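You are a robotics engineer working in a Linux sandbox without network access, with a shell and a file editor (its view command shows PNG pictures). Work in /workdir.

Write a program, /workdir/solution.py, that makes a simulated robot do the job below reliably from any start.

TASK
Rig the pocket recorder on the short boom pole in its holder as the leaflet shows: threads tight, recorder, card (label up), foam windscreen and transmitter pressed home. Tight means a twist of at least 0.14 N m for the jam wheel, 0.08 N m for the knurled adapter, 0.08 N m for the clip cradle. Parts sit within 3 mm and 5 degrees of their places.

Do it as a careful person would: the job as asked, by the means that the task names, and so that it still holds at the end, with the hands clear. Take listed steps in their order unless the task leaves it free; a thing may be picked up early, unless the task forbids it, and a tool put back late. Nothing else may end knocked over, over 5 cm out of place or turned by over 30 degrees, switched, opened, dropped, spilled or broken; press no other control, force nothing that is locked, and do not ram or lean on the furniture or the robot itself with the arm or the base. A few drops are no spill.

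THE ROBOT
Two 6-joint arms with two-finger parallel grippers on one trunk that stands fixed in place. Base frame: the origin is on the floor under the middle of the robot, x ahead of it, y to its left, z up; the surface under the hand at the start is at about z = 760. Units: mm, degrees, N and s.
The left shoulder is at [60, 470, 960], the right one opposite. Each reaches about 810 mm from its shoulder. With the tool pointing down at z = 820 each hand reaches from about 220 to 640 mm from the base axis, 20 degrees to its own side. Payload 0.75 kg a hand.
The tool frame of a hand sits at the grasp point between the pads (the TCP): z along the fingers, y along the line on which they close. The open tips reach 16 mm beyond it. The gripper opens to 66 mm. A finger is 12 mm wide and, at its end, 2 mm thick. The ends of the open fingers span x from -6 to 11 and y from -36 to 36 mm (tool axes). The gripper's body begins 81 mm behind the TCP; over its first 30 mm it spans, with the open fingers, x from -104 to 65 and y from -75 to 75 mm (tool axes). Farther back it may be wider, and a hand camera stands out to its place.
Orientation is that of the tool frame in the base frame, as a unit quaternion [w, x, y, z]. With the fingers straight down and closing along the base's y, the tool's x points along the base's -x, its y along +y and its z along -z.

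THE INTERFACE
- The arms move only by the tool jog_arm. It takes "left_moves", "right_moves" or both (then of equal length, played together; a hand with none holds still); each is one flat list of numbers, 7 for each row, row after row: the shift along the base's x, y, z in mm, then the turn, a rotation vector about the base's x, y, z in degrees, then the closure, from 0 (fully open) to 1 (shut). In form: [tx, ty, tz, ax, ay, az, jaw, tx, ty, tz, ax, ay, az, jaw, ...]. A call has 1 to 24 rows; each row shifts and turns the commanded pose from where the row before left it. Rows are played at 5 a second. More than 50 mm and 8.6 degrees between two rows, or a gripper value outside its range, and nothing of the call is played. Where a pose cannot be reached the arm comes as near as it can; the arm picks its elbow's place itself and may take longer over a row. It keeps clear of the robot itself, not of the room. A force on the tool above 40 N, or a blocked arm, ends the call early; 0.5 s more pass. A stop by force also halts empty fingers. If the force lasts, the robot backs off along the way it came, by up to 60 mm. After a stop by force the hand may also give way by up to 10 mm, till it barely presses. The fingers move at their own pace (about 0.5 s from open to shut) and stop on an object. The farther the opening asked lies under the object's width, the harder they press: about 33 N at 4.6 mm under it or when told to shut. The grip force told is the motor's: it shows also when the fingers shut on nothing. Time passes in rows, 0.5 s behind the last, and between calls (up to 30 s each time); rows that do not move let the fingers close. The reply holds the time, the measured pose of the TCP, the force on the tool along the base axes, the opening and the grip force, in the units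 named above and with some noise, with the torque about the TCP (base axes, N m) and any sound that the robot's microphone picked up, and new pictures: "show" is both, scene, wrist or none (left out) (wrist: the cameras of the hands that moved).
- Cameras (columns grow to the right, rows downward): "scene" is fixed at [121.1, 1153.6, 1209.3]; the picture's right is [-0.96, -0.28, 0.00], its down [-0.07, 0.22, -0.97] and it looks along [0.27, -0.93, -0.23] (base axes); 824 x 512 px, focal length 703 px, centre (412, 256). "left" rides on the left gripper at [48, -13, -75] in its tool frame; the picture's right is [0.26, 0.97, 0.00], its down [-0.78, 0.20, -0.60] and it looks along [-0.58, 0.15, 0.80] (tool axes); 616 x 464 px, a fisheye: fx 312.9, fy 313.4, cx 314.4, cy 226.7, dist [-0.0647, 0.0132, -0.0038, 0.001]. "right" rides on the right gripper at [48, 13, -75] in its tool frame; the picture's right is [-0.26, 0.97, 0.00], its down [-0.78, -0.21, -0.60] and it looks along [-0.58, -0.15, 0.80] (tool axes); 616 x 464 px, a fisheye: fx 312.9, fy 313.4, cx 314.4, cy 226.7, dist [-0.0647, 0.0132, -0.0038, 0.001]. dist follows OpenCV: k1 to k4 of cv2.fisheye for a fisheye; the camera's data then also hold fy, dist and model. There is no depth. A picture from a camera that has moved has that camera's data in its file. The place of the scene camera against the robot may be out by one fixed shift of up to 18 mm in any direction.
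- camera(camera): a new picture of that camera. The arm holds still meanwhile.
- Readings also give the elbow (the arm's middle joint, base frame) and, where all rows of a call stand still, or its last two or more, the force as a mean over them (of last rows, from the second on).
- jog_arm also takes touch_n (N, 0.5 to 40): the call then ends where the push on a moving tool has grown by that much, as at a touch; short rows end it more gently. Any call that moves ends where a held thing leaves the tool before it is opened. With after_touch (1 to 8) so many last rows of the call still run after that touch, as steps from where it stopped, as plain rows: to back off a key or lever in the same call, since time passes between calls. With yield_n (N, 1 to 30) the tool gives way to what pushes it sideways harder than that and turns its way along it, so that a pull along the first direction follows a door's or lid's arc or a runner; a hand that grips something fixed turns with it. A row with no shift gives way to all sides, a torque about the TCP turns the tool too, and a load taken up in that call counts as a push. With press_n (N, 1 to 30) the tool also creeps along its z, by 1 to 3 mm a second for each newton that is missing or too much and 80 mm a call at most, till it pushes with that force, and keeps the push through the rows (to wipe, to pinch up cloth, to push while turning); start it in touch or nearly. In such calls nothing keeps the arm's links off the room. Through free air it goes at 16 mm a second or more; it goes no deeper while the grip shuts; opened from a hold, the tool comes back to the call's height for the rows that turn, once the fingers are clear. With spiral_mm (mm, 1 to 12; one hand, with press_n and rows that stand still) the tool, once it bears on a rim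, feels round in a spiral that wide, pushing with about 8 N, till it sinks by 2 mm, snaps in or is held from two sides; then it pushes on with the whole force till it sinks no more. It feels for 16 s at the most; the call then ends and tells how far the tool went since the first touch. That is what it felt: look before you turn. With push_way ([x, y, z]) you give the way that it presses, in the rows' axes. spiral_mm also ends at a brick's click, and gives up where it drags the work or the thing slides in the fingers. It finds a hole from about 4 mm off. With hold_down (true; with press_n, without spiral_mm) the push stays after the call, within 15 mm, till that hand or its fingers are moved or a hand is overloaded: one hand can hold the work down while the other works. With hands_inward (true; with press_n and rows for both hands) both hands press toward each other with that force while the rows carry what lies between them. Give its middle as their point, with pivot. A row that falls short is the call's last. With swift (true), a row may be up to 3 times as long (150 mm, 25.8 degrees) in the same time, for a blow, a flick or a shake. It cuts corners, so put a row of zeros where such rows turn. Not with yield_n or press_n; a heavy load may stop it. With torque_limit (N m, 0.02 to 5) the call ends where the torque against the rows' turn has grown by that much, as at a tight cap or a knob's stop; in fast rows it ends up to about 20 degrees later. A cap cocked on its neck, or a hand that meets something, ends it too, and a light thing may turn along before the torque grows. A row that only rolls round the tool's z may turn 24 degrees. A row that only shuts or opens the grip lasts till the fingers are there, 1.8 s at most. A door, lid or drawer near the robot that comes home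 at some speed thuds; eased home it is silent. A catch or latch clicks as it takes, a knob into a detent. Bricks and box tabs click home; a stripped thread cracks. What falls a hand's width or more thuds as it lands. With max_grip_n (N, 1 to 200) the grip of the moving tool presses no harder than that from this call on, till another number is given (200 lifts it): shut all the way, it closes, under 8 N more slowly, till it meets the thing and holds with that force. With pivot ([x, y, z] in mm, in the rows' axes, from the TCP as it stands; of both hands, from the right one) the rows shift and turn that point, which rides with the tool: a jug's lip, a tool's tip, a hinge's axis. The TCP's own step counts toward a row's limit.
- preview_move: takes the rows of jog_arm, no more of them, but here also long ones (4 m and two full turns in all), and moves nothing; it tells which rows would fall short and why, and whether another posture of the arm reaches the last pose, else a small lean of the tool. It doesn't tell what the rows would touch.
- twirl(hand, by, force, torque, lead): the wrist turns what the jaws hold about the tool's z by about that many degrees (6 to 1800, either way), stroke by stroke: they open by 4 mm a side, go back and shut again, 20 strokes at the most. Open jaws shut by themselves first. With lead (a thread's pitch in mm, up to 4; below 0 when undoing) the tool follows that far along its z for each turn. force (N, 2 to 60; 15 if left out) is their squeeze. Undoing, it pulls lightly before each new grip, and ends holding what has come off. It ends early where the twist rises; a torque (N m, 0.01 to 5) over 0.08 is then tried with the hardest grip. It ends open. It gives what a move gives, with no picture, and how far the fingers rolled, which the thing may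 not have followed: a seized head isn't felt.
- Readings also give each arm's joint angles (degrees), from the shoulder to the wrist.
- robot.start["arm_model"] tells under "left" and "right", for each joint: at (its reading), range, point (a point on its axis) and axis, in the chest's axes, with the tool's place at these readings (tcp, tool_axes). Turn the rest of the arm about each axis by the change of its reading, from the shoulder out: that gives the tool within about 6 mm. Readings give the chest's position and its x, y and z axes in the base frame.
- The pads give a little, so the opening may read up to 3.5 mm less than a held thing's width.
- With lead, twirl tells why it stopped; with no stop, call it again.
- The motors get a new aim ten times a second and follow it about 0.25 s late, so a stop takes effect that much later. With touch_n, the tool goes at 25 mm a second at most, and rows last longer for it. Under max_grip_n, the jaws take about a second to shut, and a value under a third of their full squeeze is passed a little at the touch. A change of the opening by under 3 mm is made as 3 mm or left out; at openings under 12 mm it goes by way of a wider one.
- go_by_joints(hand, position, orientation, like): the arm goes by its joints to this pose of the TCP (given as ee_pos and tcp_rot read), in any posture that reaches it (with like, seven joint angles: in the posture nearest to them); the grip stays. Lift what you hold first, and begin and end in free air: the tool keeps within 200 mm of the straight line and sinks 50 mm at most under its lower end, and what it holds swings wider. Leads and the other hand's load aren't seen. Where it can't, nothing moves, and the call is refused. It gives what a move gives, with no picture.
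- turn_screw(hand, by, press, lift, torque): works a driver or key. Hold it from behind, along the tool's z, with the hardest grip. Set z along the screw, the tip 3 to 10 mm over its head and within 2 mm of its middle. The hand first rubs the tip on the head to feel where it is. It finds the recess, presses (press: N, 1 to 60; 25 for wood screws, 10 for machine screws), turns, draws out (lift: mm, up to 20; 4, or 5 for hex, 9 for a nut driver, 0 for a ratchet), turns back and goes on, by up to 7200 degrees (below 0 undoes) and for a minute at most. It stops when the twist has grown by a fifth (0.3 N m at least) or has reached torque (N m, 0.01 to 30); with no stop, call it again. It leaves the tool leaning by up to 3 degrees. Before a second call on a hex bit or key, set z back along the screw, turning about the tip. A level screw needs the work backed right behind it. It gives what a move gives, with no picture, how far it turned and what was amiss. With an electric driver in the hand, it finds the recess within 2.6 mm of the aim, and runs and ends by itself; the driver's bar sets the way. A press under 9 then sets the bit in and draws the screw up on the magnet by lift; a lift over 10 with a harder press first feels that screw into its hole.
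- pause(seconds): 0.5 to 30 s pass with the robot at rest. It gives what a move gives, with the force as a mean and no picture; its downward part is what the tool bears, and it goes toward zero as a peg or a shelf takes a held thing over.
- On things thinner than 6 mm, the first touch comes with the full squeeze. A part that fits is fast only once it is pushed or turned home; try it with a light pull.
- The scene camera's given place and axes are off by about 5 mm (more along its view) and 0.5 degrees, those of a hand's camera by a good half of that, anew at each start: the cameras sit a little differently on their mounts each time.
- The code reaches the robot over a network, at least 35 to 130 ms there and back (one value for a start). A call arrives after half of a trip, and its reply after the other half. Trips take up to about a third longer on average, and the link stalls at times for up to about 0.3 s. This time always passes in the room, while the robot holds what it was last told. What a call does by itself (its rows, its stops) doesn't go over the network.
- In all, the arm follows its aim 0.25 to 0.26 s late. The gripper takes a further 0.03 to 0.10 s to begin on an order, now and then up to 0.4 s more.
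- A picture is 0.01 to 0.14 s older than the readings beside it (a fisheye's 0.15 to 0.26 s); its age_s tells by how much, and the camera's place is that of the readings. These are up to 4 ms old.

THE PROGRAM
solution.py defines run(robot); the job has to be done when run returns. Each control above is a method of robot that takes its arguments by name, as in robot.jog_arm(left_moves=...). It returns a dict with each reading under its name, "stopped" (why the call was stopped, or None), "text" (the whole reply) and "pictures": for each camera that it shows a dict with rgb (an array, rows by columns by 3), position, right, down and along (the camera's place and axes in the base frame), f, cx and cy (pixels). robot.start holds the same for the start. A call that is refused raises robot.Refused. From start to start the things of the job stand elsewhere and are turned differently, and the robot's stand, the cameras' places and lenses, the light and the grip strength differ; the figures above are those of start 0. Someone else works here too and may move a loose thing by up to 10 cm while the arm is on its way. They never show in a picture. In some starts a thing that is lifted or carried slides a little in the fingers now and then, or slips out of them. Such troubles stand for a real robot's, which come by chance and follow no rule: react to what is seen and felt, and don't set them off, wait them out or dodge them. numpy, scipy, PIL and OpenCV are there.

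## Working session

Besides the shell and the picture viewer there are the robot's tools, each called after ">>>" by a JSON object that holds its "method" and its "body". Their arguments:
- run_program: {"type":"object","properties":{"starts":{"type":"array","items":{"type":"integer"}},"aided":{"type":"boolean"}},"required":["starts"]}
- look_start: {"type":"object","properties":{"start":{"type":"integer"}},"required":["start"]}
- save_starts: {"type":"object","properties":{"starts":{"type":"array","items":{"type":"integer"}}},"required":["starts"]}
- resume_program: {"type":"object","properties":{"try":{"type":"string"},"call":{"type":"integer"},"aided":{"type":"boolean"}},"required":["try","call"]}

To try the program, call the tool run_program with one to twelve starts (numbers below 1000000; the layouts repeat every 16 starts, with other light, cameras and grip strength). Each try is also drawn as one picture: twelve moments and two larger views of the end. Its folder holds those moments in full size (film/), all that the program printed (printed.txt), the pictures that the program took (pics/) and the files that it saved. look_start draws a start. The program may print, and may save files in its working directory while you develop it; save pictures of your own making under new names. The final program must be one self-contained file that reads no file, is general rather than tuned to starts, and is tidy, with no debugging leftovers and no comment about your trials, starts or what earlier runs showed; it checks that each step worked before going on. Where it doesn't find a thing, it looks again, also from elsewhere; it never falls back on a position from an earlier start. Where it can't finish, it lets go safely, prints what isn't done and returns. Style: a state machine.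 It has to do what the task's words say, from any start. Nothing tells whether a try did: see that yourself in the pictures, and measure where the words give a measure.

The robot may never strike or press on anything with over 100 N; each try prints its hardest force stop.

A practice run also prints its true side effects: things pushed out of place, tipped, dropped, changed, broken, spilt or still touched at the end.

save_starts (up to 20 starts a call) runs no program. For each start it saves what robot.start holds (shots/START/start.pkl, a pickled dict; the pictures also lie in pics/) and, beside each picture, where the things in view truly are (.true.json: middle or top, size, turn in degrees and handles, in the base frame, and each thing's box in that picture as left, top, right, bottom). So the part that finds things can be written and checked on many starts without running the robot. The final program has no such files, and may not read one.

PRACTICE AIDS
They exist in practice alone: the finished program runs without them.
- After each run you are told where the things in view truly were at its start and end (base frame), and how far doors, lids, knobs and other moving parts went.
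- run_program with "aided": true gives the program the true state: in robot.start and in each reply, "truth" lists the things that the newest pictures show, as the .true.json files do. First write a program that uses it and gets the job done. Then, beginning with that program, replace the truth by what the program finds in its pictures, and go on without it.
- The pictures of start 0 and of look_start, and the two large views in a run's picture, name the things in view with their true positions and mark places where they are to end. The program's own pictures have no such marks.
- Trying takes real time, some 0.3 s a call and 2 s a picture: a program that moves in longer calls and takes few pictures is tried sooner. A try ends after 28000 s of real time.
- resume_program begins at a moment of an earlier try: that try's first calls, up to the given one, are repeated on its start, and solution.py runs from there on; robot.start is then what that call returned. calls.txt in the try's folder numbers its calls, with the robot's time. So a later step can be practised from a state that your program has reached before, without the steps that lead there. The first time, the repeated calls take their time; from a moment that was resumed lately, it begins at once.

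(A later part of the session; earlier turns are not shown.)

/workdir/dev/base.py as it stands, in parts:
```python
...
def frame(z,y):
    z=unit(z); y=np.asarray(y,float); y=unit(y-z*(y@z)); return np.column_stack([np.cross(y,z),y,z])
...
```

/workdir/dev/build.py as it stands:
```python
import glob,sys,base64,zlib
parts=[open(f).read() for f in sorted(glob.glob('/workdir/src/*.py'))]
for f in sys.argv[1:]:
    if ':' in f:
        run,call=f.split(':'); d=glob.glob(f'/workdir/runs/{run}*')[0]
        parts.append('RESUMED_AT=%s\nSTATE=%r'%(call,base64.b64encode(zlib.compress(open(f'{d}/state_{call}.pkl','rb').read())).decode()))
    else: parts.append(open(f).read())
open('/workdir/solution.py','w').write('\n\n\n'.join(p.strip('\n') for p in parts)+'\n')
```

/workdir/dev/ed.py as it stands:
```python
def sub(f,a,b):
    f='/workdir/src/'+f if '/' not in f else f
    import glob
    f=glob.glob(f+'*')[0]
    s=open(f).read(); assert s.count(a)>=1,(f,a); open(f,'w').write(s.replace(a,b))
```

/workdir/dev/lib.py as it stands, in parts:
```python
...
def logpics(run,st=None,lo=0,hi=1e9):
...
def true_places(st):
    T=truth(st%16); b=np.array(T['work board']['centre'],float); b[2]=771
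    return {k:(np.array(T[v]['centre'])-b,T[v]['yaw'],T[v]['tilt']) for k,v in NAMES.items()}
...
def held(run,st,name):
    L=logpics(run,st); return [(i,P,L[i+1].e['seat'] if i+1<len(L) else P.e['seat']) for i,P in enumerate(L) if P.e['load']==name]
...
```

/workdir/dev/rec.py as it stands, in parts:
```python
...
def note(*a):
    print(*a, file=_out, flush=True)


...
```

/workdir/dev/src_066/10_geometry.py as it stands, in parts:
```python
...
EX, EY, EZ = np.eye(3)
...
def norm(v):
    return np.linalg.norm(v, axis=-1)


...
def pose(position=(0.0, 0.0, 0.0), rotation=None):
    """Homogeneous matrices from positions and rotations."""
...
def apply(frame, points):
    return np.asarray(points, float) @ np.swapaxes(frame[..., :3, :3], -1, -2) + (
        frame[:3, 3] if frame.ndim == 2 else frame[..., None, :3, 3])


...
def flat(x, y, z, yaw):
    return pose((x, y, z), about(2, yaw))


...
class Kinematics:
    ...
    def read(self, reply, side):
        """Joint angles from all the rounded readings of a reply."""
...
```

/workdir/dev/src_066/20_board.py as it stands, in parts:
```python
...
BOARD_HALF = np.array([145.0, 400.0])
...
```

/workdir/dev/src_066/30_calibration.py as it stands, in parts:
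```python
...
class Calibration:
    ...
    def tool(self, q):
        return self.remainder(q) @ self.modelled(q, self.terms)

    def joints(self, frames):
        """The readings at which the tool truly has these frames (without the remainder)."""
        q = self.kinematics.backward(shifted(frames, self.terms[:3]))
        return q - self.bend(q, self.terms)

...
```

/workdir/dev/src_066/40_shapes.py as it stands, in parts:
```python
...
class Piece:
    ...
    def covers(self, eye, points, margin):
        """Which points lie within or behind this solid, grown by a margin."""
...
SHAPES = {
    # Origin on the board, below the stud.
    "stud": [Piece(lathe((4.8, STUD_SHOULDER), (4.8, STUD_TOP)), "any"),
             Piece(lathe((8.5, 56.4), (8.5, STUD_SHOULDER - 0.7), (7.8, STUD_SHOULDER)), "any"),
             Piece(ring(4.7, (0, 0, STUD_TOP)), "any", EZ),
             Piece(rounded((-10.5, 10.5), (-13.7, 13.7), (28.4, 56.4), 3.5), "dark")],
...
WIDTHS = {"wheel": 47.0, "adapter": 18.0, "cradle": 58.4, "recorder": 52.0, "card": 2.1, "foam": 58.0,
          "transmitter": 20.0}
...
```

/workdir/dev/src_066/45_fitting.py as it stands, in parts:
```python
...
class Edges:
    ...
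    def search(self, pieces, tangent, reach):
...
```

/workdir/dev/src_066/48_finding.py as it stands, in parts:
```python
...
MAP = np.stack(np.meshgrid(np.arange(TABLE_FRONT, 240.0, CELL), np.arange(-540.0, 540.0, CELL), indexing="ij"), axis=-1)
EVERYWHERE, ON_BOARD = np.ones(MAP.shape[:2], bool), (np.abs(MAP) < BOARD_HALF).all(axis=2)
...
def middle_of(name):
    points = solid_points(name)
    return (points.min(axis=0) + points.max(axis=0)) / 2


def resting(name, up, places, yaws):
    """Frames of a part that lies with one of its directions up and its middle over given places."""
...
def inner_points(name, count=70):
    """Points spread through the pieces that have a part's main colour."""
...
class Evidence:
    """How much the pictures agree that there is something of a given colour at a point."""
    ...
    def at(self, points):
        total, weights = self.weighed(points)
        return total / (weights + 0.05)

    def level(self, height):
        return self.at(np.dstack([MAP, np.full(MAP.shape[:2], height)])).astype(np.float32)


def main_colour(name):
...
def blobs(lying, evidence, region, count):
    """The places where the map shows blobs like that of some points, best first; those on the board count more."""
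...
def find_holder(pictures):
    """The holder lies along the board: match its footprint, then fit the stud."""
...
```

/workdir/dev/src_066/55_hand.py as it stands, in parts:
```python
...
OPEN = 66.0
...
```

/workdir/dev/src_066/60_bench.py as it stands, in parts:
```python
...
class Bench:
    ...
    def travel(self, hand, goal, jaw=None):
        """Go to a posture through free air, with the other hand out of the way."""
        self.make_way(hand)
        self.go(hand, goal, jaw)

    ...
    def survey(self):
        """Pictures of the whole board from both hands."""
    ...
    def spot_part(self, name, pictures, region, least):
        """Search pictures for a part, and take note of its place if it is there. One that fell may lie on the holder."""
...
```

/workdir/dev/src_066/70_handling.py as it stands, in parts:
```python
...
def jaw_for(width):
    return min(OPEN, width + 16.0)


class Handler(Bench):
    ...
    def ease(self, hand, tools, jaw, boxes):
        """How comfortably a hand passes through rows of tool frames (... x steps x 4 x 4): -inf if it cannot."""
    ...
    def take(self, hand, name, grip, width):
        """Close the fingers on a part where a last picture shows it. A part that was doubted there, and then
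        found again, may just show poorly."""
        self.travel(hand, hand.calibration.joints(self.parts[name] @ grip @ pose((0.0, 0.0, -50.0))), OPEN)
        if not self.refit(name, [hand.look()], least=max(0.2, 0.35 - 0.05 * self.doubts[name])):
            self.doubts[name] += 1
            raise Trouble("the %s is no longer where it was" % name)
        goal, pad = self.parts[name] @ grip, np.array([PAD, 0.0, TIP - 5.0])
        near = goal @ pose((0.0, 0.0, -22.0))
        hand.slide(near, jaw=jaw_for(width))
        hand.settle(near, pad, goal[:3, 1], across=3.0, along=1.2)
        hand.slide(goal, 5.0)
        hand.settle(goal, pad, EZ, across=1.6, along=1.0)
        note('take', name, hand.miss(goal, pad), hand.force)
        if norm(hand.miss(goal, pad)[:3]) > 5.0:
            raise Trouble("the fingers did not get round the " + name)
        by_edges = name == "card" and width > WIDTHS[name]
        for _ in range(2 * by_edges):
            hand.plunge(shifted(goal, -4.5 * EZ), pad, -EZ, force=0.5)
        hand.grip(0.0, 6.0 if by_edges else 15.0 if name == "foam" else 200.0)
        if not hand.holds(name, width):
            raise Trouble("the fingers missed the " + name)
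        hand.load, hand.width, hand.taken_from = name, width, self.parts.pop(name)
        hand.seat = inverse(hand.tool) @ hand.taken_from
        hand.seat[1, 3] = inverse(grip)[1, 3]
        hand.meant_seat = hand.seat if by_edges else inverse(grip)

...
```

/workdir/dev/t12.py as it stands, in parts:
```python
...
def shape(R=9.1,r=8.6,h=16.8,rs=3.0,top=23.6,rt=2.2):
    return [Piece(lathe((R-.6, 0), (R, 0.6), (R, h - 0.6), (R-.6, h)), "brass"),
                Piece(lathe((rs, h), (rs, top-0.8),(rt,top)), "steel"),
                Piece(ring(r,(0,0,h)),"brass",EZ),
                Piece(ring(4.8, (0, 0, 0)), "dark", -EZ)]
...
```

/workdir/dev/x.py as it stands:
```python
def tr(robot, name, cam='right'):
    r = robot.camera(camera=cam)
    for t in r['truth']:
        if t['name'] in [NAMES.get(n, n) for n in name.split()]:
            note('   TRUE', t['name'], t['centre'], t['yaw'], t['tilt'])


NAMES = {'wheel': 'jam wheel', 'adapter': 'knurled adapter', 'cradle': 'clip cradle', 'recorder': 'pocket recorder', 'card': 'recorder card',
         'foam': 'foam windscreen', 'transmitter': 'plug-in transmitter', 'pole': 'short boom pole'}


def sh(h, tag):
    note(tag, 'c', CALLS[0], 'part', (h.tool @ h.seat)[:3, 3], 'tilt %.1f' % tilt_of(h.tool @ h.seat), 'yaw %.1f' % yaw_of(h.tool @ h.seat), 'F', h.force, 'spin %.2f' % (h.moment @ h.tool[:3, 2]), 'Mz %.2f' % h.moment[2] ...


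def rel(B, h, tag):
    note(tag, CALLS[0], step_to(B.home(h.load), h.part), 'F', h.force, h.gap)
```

View /workdir/pics/a.png

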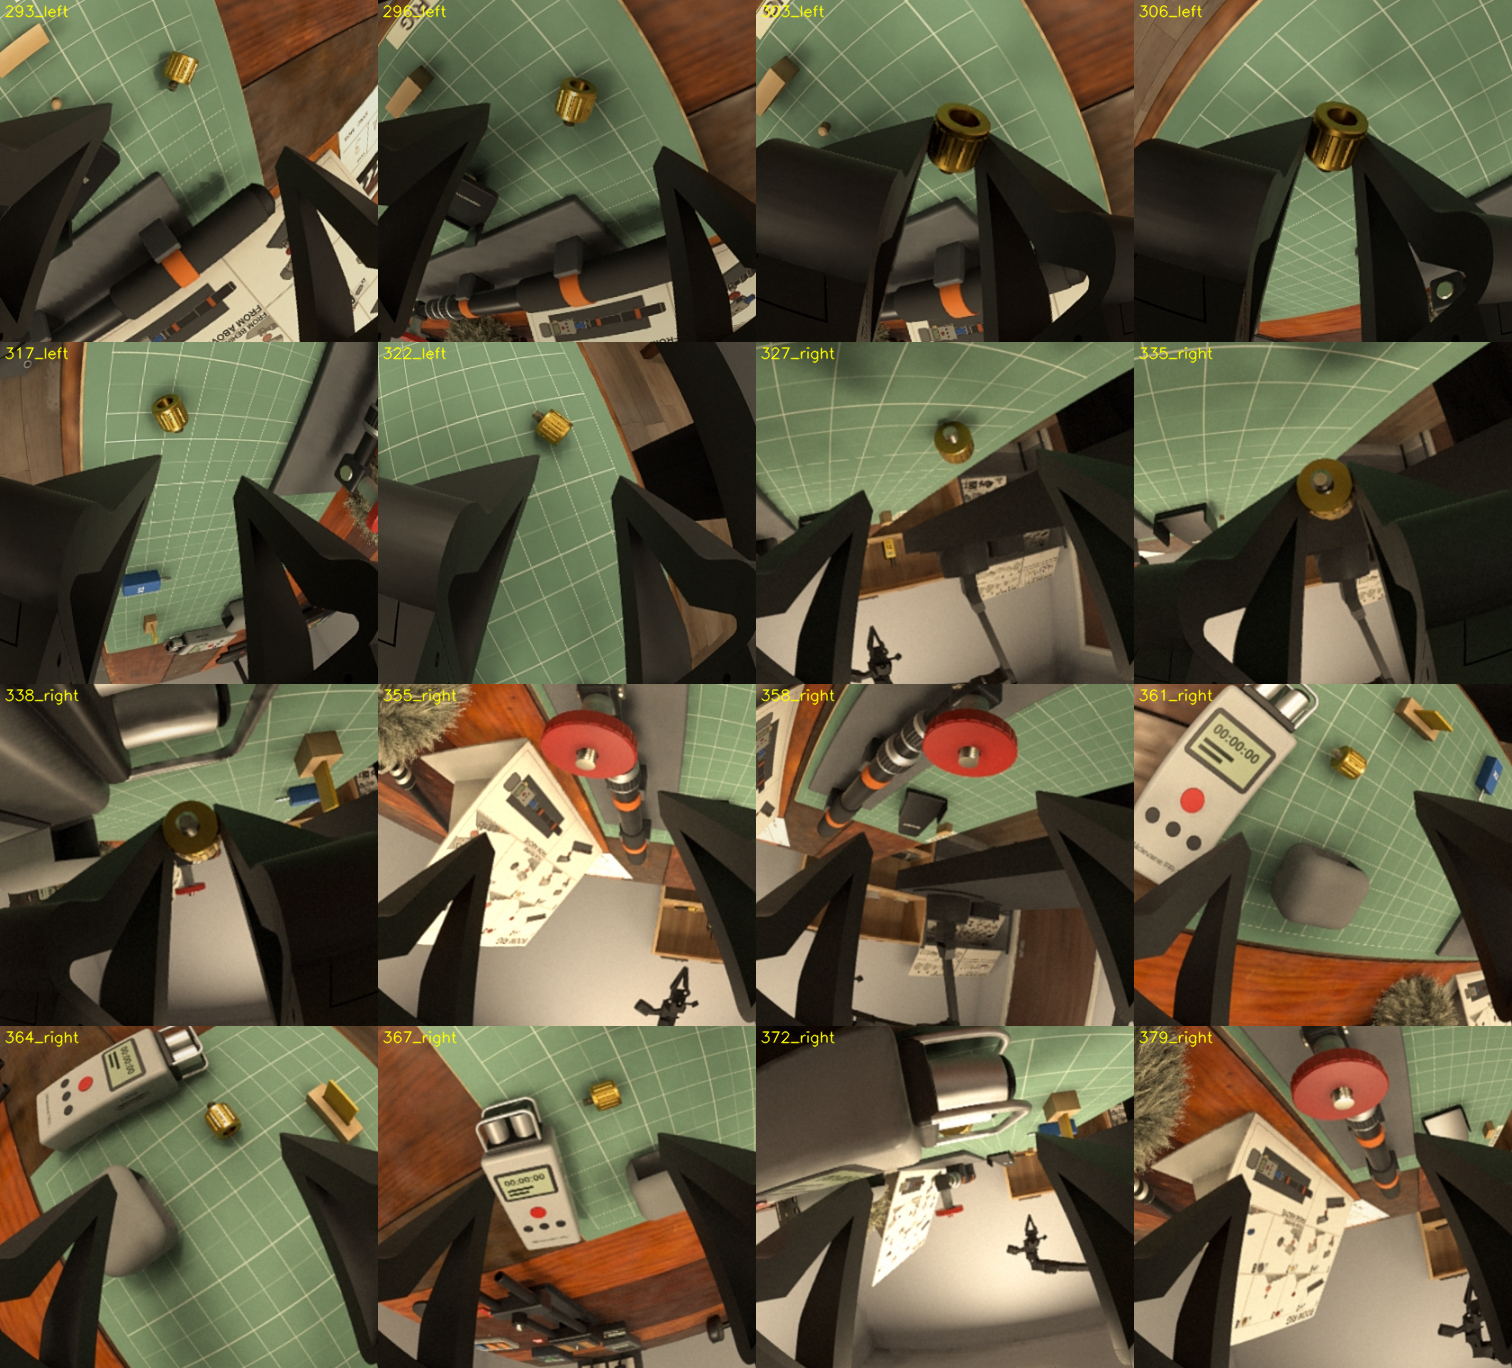

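```bash
cd /workdir/runs; grep -h "^stock" 068_start225/notes.txt; python - <<'EOF'
import glob,re,collections
rows=collections.defaultdict(list)
for d in sorted(glob.glob('/workdir/runs/0[56]*_start*')):
    try: L=[l for l in open(d+'/notes.txt') if l.startswith('stock')]
    except: continue
    for l in L[:7]:
        n=l.split()[1]
        m=re.findall(r'-?\d+\.?\d*(?:e-?\d+)?',l.replace('np.float64','').replace('np.float32',''))
        rows[n].append((float(m[-1]) if m else 0,d.split('/')[-1],int(d.split('start')[-1])%16,m[:3]))
for n,R in rows.items():
    R.sort(); print(n,len(R)); 
    for r in R[:9]: print('   ',r)
EOF
```

```text
stock wheel (array([-18.4, -78. ,   0.4]), 0.82)
stock transmitter (array([ -61.7, -160.6,    8.2]), 0.77)
stock cradle (array([-34. , 256.3,   2.6]), 0.74)
stock recorder (array([225.9, -50.1, -11. ]), 0.24)
stock foam (array([  50.7, -301.3,   20.9]), 0.7)
stock adapter (array([-49.9, 359.8,   9.1]), 0.77)
stock card (array([ -76.1, -282.9,    2.7]), 0.68)
wheel 148
    (0.27, '065_start165', 5, ['-43.9', '80.6', '-0.'])
    (0.74, '057_start103', 7, ['-88.4', '358.8', '0.'])
    (0.76, '064_start144', 0, ['-26.2', '-70.8', '0.8'])
    (0.76, '066_start165', 5, ['-103.5', '80.7', '0.3'])
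    (0.79, '052_start54', 6, ['-90.3', '-70.2', '0.4'])
    (0.79, '053_start49', 1, ['-18.3', '-78.', '0.6'])
    (0.79, '055_start82', 2, ['-85.4', '139.1', '0.5'])
    (0.79, '056_start88', 8, ['-101.6', '69.8', '0.3'])
    (0.79, '062_start134', 6, ['-90.3', '-70.2', '0.4'])
transmitter 148
    (0.67, '055_start81', 1, ['-61.7', '-160.5', '8.6'])
    (0.71, '057_start109', 13, ['-61.7', '-160.7', '8.3'])
    (0.71, '058_start113', 1, ['-61.6', '-160.6', '8.5'])
    (0.71, '058_start121', 9, ['-61.7', '-160.5', '8.7'])
    (0.72, '052_start57', 9, ['-61.7', '-160.6', '8.7'])
    (0.72, '057_start105', 9, ['-61.6', '-160.6', '8.6'])
    (0.73, '056_start93', 13, ['-61.7', '-160.8', '8.1'])
    (0.73, '058_start112', 0, ['-61.6', '-160.9', '8.4'])
    (0.73, '058_start119', 7, ['-61.7', '-160.7', '8.5'])
cradle 148
    (0.23, '057_start107', 11, ['-107.7', '272.1', '-0.1'])
    (0.24, '051_start5', 5, ['206.7', '-84.', '-20.4'])
    (0.25, '065_start165', 5, ['237.2', '-566.8', '-15.5'])
    (0.27, '051_start4', 4, ['-206.2', '194.9', '-10.6'])
    (0.31, '051_start11', 11, ['-195.2', '-248.7', '-12.6'])
    (0.4, '060_start207', 15, ['-69.7', '266.2', '-0.6'])
    (0.41, '066_start207', 15, ['-69.7', '266.3', '-0.6'])
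    (0.42, '052_start52', 4, ['-86.6', '385.3', '1.7'])
    (0.42, '062_start133', 5, ['-65.8', '282.', '-0.6'])
recorder 148
    (0.24, '068_start225', 1, ['225.9', '-50.1', '-11.'])
    (0.61, '060_start123', 11, ['17.6', '-134.1', '-0.4'])
    (0.62, '053_start59', 11, ['17.5', '-134.1', '-0.5'])
    (0.62, '058_start122', 10, ['10.3', '-182.9', '-0.2'])
    (0.64, '062_start139', 11, ['17.3', '-134.1', '-0.3'])
    (0.64, '065_start165', 5, ['-69.', '-36.3', '-0.1'])
    (0.65, '058_start114', 2, ['58.5', '-148.8', '-0.2'])
    (0.65, '058_start118', 6, ['55.4', '-156.6', '0.'])
    (0.66, '057_start102', 6, ['55.6', '-156.6', '-0.2'])
foam 148
    (0.49, '051_start0', 0, ['50.5', '-301.5', '20.9'])
    (0.53, '058_start118', 6, ['50.5', '-301.4', '21.'])
    (0.54, '062_start140', 12, ['51.', '-301.5', '20.6'])
    (0.55, '057_start108', 12, ['98.5', '-301.4', '21.5'])
    (0.56, '052_start49', 1, ['98.7', '-302.', '21.2'])
    (0.56, '053_start49', 1, ['98.7', '-302.', '21.2'])
    (0.56, '058_start111', 15, ['98.7', '-302.1', '21.7'])
    (0.56, '066_start166', 6, ['50.7', '-301.5', '20.9'])
    (0.56, '066_start174', 14, ['50.6', '-301.5', '21.2'])
adapter 148
    (0.49, '058_start114', 2, ['-84.9', '-88.7', '9.'])
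    (0.51, '058_start111', 15, ['-111.3', '97.', '9.'])
    (0.53, '062_start138', 10, ['-104.6', '0.3', '9.1'])
    (0.54, '060_start123', 11, ['-26.4', '39.9', '9.2'])
    (0.54, '064_start151', 7, ['-74.3', '299.4', '9.5'])
    (0.56, '057_start101', 5, ['-5.', '361.6', '9.4'])
    (0.56, '058_start122', 10, ['-104.6', '0.3', '9.4'])
    (0.56, '060_start130', 2, ['-85.', '-88.9', '9.2'])
    (0.57, '054_start74', 10, ['-104.6', '0.4', '9.3'])
card 148
    (0.36, '060_start123', 11, ['-75.3', '-280.3', '-0.8'])
    (0.43, '058_start114', 2, ['-75.6', '-281.2', '-2.2'])
    (0.49, '056_start88', 8, ['-75.3', '-281.5', '2.9'])
    (0.5, '053_start52', 4, ['-75.6', '-280.4', '-0.4'])
    (0.51, '053_start64', 0, ['-75.7', '-281.7', '-0.8'])
    (0.51, '058_start117', 5, ['-75.', '-281.2', '2.4'])
    (0.51, '062_start133', 5, ['-75.3', '-281.2', '2.6'])
    (0.51, '064_start148', 4, ['-75.', '-280.6', '6.2'])
    (0.51, '064_start150', 6, ['-75.3', '-280.9', '3.8'])
```

```bash
cd /workdir/dev; grep -h "^stock recorder" ../runs/0[56]*_start{49,65,81,97,113,129,145,161}/notes.txt 2>/dev/null; cat > t60.py <<'EOF'
from lib import *
P=[p for p in logpics(68,225,0,55) if p.located]
print(len(P))
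cov=[]
ev=Evidence(P,main_colour('recorder'),cov)
ch=ev.level(15.0)
lying=apply(resting('recorder',EZ,(0.,0.),0.),inner_points('recorder'))
print(list(blobs(lying,ev,EVERYWHERE,8)))
im=cv2.resize(cv2.cvtColor((255*np.clip(ch,0,1)).astype(np.uint8),cv2.COLOR_GRAY2RGB),None,fx=4,fy=4,interpolation=cv2.INTER_NEAREST)
ims=[p.rgb for p in P[6:8]]
W=im.shape[1]
row=np.hstack([cv2.resize(i,(W//2,int(464*W/2/616))) for i in ims])
cv2.imwrite('/workdir/pics/a.png',np.vstack([im,row])[...,::-1])
EOF
python t60.py
```

```text
stock recorder (array([  41.9, -402.2,    0.3]), 0.73)
stock recorder (array([  41.9, -402.2,    0.3]), 0.73)
stock recorder (array([  41.9, -402. ,    0.1]), 0.78)
stock recorder (array([  41.8, -402.2,    0.2]), 0.76)
stock recorder (array([  41.9, -402.1,    0. ]), 0.83)
stock recorder (array([  41.7, -402.1,    0.1]), 0.72)
stock recorder (array([  41.9, -401.9,    0.1]), 0.82)
stock recorder (array([  41.9, -402. ,    0.1]), 0.82)
stock recorder (array([  41.9, -402. ,    0. ]), 0.81)
16
[array([ 56., -12.]), array([  76., -300.]), array([ 52., 232.]), array([-32., 248.]), array([236., -56.]), array([  52., -408.]), array([228., 492.]), array([236., 140.])]
```

View /workdir/pics/a.png

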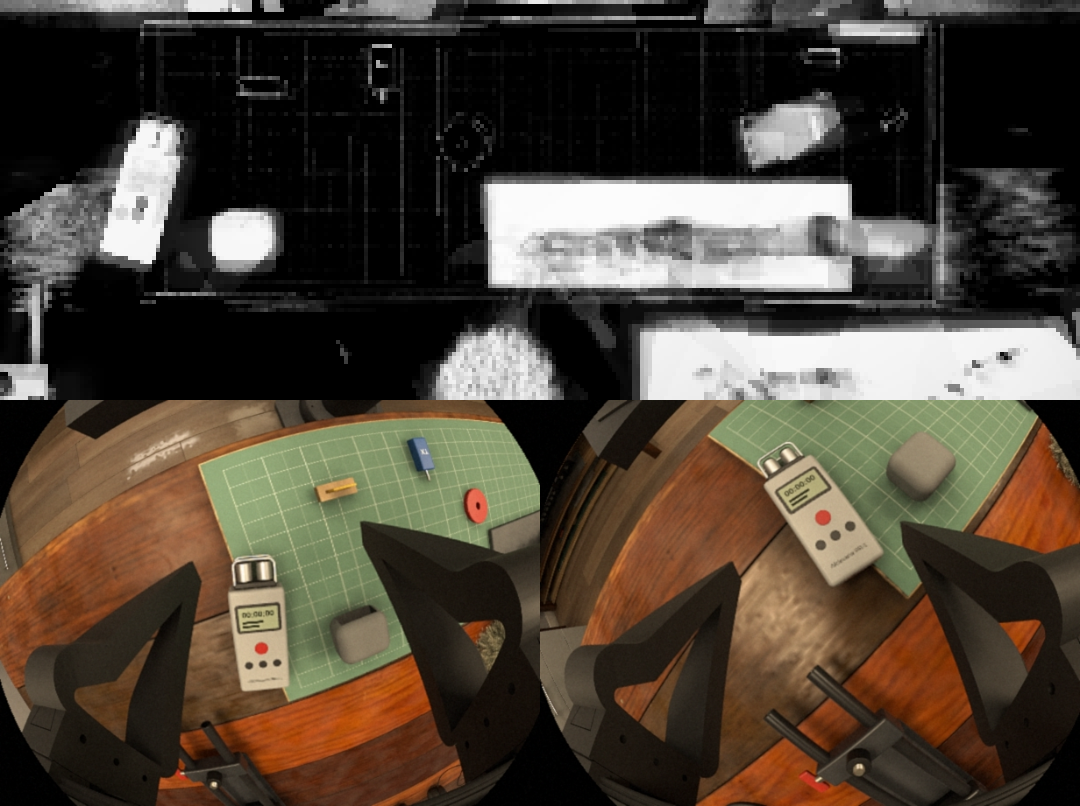

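```bash
cd /workdir/dev; grep -n "ON_BOARD" ../src/*; cat > e.py <<'EOF'
from ed import sub
sub('48','(np.abs(MAP) < BOARD_HALF).all(axis=2)\nFRONTS','(np.abs(MAP) < BOARD_HALF + 16.0).all(axis=2)\nFRONTS')
sub('48','''inner) + level * EZ, evidence, region, 3):''','''inner) + level * EZ, evidence, region, 3 if fallen else 6):''')
sub('60','''        for name in ("wheel", "transmitter", "cradle", "recorder", "foam", "adapter", "card"):
            fit = search(name, pictures, self.covers(), Evidence(pictures, main_colour(name), self.covers()), EVERYWHERE)
            note('stock', name, fit and (fit.frame[:3, 3], round(fit.merit, 2)))
            if fit and fit.merit > 0.3:
                self.parts[name] = fit.frame
''','''        missing = ["wheel", "transmitter", "cradle", "recorder", "foam", "adapter", "card"]
        for attempt, least in enumerate((0.35, 0.35, 0.3)):
            if missing and attempt > 0:
                pictures += self.survey()
            missing = [name for name in missing if not self.spot_part(name, pictures, EVERYWHERE, least)]
''')
sub('60','''"""Find the holder, the parts and the wooden blocks."""''','''"""Find the holder, the parts and the wooden blocks. A part that is overlooked would be in the way unknown."""''')
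sub('70','''        self.holds, self.slides, self.doubts = {}, dict.fromkeys(WIDTHS, 0), dict.fromkeys(WIDTHS, 0)
''','''        self.holds, self.slides, self.doubts = {}, dict.fromkeys(WIDTHS, 0), dict.fromkeys(WIDTHS, 0)
        self.balked = []
''')
sub('70','''        The fingers come from above and close as level as the part lies; only the card's faces may be taken flat."""''',
'''        The fingers come from above and close as level as the part lies; only the card's faces may be taken flat.
        An approach counts for less each time that one like it has failed."""''')
sub('70','''        ease[usable] = self.ease(hand, steps, jaw_for(width), boxes) - (1.0 + at[:, 2, 2])
''','''        failures = sum((norm(at[:, :3, 3] - tool[:3, 3]) < 15.0) & (at[:, :3, 2] @ tool[:3, 2] > 0.9) for tool in self.balked)
        ease[usable] = self.ease(hand, steps, jaw_for(width), boxes) - (1.0 + at[:, 2, 2]) - 0.8 * failures
''')
sub('70','''        self.travel(hand, hand.calibration.joints(self.parts[name] @ grip @ pose((0.0, 0.0, -50.0))), OPEN)
''','''        self.balked.append(self.parts[name] @ grip)
        self.travel(hand, hand.calibration.joints(self.parts[name] @ grip @ pose((0.0, 0.0, -50.0))), OPEN)
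''')
sub('70','''        hand.load, hand.width, hand.taken_from = name, width, self.parts.pop(name)
''','''        self.balked.pop()
        hand.load, hand.width, hand.taken_from = name, width, self.parts.pop(name)
''')
EOF
python e.py; grep -n "doubts" rec.py; sed -n 80,200p rec.py
```

```text
../src/48_finding.py:16:EVERYWHERE, ON_BOARD = np.ones(MAP.shape[:2], bool), (np.abs(MAP) < BOARD_HALF).all(axis=2)
../src/48_finding.py:189:        cell = np.unravel_index((chart * (1.0 + ON_BOARD)).argmax(), chart.shape)
../src/48_finding.py:280:    score = (2.5 * sums[0] - 1.5 * sums[1]) * ON_BOARD
105:    return dict(fur_side=B.fur_side, board=B.board, parts=B.parts, fixtures=B.fixtures, out=B.out, to_turn=B.to_turn, fitted=B.fitted, pressed=B.pressed, snapped=B.snapped, pops=B.pops, jostled=B.jostled, upset=B.upset, searches=B.searches, slides=B.slides, doubts=B.doubts, stop_yaw=B.stop_yaw, restarts=B.restarts, holds={k: (h.side, g) for k, (h, g) in B.holds.items()}, extra=getattr(B, 'extra', {}),
136:    B.doubts = s.get('doubts', dict.fromkeys(WIDTHS, 0))


def enter_state(B, state):
    B.extra = dict(state=state)
    if CALLS[0] and 'truth' in ROBOT[0].start:
        r = ROBOT[0].camera(camera=list(B.out)[0])
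        for t in r.get('truth', []):
            if t['name'] in [NAMES[k] for k in NAMES if k in PREVIOUS[0] or (k == 'adapter' and 'tighten the cradle' == PREVIOUS[0]) or (k == 'cradle' and 'press' in PREVIOUS[0])]: note('   TRUE', t['name'], t['centre'], t['yaw'], t['tilt'])
    PREVIOUS[0] = state
    checkpoint(B, state)


PREVIOUS = ['']


def run(robot):
    try:
        experiment(Counted(robot))
    except Exception:
        note(traceback.format_exc())
        print(traceback.format_exc()[-600:])
    dump()


def state_of(B):
    return dict(fur_side=B.fur_side, board=B.board, parts=B.parts, fixtures=B.fixtures, out=B.out, to_turn=B.to_turn, fitted=B.fitted, pressed=B.pressed, snapped=B.snapped, pops=B.pops, jostled=B.jostled, upset=B.upset, searches=B.searches, slides=B.slides, doubts=B.doubts, stop_yaw=B.stop_yaw, restarts=B.restarts, holds={k: (h.side, g) for k, (h, g) in B.holds.items()}, extra=getattr(B, 'extra', {}),
                hands={s: {k: v for k, v in h.__dict__.items() if k not in ('robot', 'reply', 'calibration', 'kinematics')}
                       | dict(cal={k: v for k, v in h.calibration.__dict__.items() if k != 'kinematics'}, kin=h.kinematics.__dict__)
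                       for s, h in B.hands.items()})


def checkpoint(B, tag=''):
    pickle.dump(state_of(B), open('state_%d.pkl' % CALLS[0], 'wb'))
    note('CHECKPOINT', CALLS[0], tag)


def restore(robot, text):
    import base64, zlib
    s = pickle.loads(zlib.decompress(base64.b64decode(text)))
    B = Bench.__new__(Bench)
    B.board, B.parts, B.fixtures, B.out, B.extra = s['board'], s['parts'], s['fixtures'], s['out'], s['extra']
    B.robot, B.shots = robot, []
    B.random, B.hands, B.pictures = np.random.default_rng(1), {}, []
    for side, d in s['hands'].items():
        h = B.hands[side] = Hand.__new__(Hand)
        h.kinematics = Kinematics.__new__(Kinematics)
        h.kinematics.__dict__.update(d.pop('kin'))
        h.calibration = Calibration.__new__(Calibration)
        h.calibration.__dict__.update(d.pop('cal'), kinematics=h.kinematics)
        h.__dict__.update(d, robot=robot)
    CALLS[0] = RESUMED_AT
    B.to_turn = s.get('to_turn', {'wheel': 1380.0})
    B.fitted, B.slides, B.stop_yaw = s.get('fitted', set()), s['slides'], s['stop_yaw']
    B.pressed, B.pops, B.snapped = s['pressed'], s['pops'], s.get('snapped', set())
    B.jostled, B.restarts = s.get('jostled', False), s.get('restarts', 0)
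    B.fur_side = s.get("fur_side", 142.0)
    B.doubts = s.get('doubts', dict.fromkeys(WIDTHS, 0))
    B.upset, B.searches = s.get('upset', set()), s.get('searches', dict.fromkeys(WIDTHS, 0))
    B.holds = {k: (B.hands[side], g) for k, (side, g) in s.get('holds', {}).items()}
    return B


def true_of(robot, B, name):
    for t in robot.camera(camera='scene').get('truth', []):
        if name in t['name']:
            return np.array(t['centre']) - TRUE_BOARD(robot), t['yaw'], t['tilt']


def TRUE_BOARD(robot, keep=[]):
    if not keep:
        for t in robot.start.get('truth', []) + robot.robot.camera(camera='scene')['truth']:
            if t['name'] == 'work board':
                keep.append(np.array([t['centre'][0], t['centre'][1], 771.0]))
    return keep[0]


READS = []
_send = Hand.send


def _logged_send(self, *a, **k):
    r = _send(self, *a, **k)
    READS.append(dict(side=self.side, call=CALLS[0], q=self.q, aim=self.aim, force=self.force, moment=self.moment, gap=self.gap))
    return r


Hand.send = _logged_send
```

```bash
cd /workdir/dev; cat > e.py <<'EOF'
from ed import sub
sub('70','''        found again, may just show poorly."""''','''        found again, may just show poorly. The approach counts as failed until the part is held."""''')
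sub('/workdir/dev/rec.py','doubts=B.doubts,','doubts=B.doubts, balked=B.balked,')
sub('/workdir/dev/rec.py',"    B.doubts = s.get(","    B.balked = s.get('balked', [])\n    B.doubts = s.get(")
EOF
python e.py; nproc; cat > t61.py <<'EOF'
from lib import *
from multiprocessing import Pool
import re
def note(*a): pass
def one(d):
    run,st=int(d.split('/')[-1][:3]),int(d.split('start')[-1])
    txt=open(d+'/notes.txt').read()
    m=re.search(r'CHECKPOINT (\d+) start the wheel',txt)
    if not m or not os.path.exists(d+'/log.pkl'): return
    P=[p for p in logpics(run,st,0,int(m.group(1))) if p.located]
    if len(P)<8: return
    import lib; lib.note=note
    t=time.time()
    h=find_holder(P); parts={'holder':h.frame,'stud':flat(*h.frame[:2,3],0,0)}
    T=true_places(st); out=[]
    for name in ("wheel", "transmitter", "cradle", "recorder", "foam", "adapter", "card"):
        cov=[(SHAPES[n],f) for n,f in parts.items()]
        fit=search(name,P,cov,Evidence(P,main_colour(name),cov),EVERYWHERE)
        err=fit and norm(apply(fit.frame,middle_of(name))[:2]-T[name][0][:2])
        if fit and fit.merit>0.35: parts[name]=fit.frame
        if not fit or fit.merit<0.45 or err>12: out.append((name,fit and round(float(fit.merit),2),fit and round(float(err))))
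    return run,st,round(time.time()-t,1),out
if __name__=='__main__':
    D=['/workdir/runs/068_start225','/workdir/runs/057_start107']+sorted(glob.glob('/workdir/runs/066_*')+glob.glob('/workdir/runs/064_*')+glob.glob('/workdir/runs/062_*')+glob.glob('/workdir/runs/060_*'))
    with Pool(2) as p:
        for r in p.imap(one,D):
            if r and r[3]: print(r,flush=True)
            elif r: print(r[1],r[2],end='; ')
EOF
time OMP_NUM_THREADS=1 python t61.py
```

```text
2
(68, 225, 4.5, [('recorder', 0.8, 12)])
(57, 107, 10.8, [('recorder', 0.7, 12)])
(60, 123, 16.1, [('recorder', 0.61, 13), ('card', 0.36, 0)])
(60, 124, 6.3, [('recorder', 0.77, 13)])
(60, 125, 8.2, [('recorder', 0.72, 13)])
(60, 126, 4.4, [('recorder', 0.82, 13)])
(60, 128, 9.2, [('cradle', 0.43, 2), ('recorder', 0.74, 13)])
(60, 129, 4.5, [('recorder', 0.82, 12)])
130 7.9; (60, 131, 5.9, [('recorder', 0.82, 13)])
(60, 132, 4.7, [('recorder', 0.71, 13)])
(60, 204, 4.4, [('recorder', 0.73, 13)])
(60, 207, 8.4, [('cradle', 0.41, 2), ('recorder', 0.79, 12)])
(62, 127, 11.1, [('recorder', 0.75, 12)])
(62, 133, 12.0, [('cradle', 0.43, 2), ('recorder', 0.72, 12)])
(62, 134, 6.4, [('recorder', 0.69, 12)])
(62, 135, 6.1, [('recorder', 0.69, 13)])
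(62, 136, 5.0, [('recorder', 0.8, 13)])
(62, 137, 6.6, [('recorder', 0.76, 12)])
(62, 138, 12.0, [('recorder', 0.67, 12)])
(62, 139, 13.8, [('recorder', 0.64, 13)])
(62, 140, 13.3, [('recorder', 0.7, 13)])
(62, 141, 8.3, [('recorder', 0.74, 13)])
(62, 142, 9.1, [('transmitter', 0.84, 15), ('recorder', 0.73, 13)])
(62, 143, 9.0, [('recorder', 0.77, 12)])
(64, 144, 12.2, [('recorder', 0.7, 13)])
(64, 145, 4.5, [('recorder', 0.82, 12)])
146 6.2; (64, 147, 4.5, [('recorder', 0.83, 13)])
(64, 148, 6.2, [('recorder', 0.71, 13)])
(64, 149, 11.8, [('recorder', 0.7, 12)])
150 8.0; (64, 151, 5.9, [('recorder', 0.72, 13)])
(64, 152, 6.1, [('recorder', 0.76, 13)])
(64, 153, 4.6, [('recorder', 0.8, 12)])
(64, 154, 4.2, [('recorder', 0.76, 12)])
(64, 155, 6.4, [('recorder', 0.73, 13)])
(66, 165, 9.2, [('recorder', 0.77, 12)])
166 10.6; (66, 167, 4.6, [('recorder', 0.77, 13)])
(66, 169, 6.7, [('recorder', 0.73, 12)])
(66, 170, 6.8, [('recorder', 0.73, 12)])
(66, 171, 17.5, [('recorder', 0.67, 13)])
(66, 172, 5.0, [('recorder', 0.78, 13)])
(66, 173, 5.1, [('recorder', 0.8, 13)])
(66, 174, 9.2, [('recorder', 0.74, 13)])
(66, 175, 13.4, [('cradle', 0.43, 2), ('recorder', 0.75, 12)])
(66, 176, 10.9, [('cradle', 0.44, 2), ('recorder', 0.71, 13)])
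(66, 207, 9.2, [('cradle', 0.43, 2), ('recorder', 0.79, 12)])
real	3m27.067s
user	6m36.408s
sys	0m5.404s
```

```bash
cd /workdir/dev; python build.py rec.py x.py
```

```text
(no output)
```

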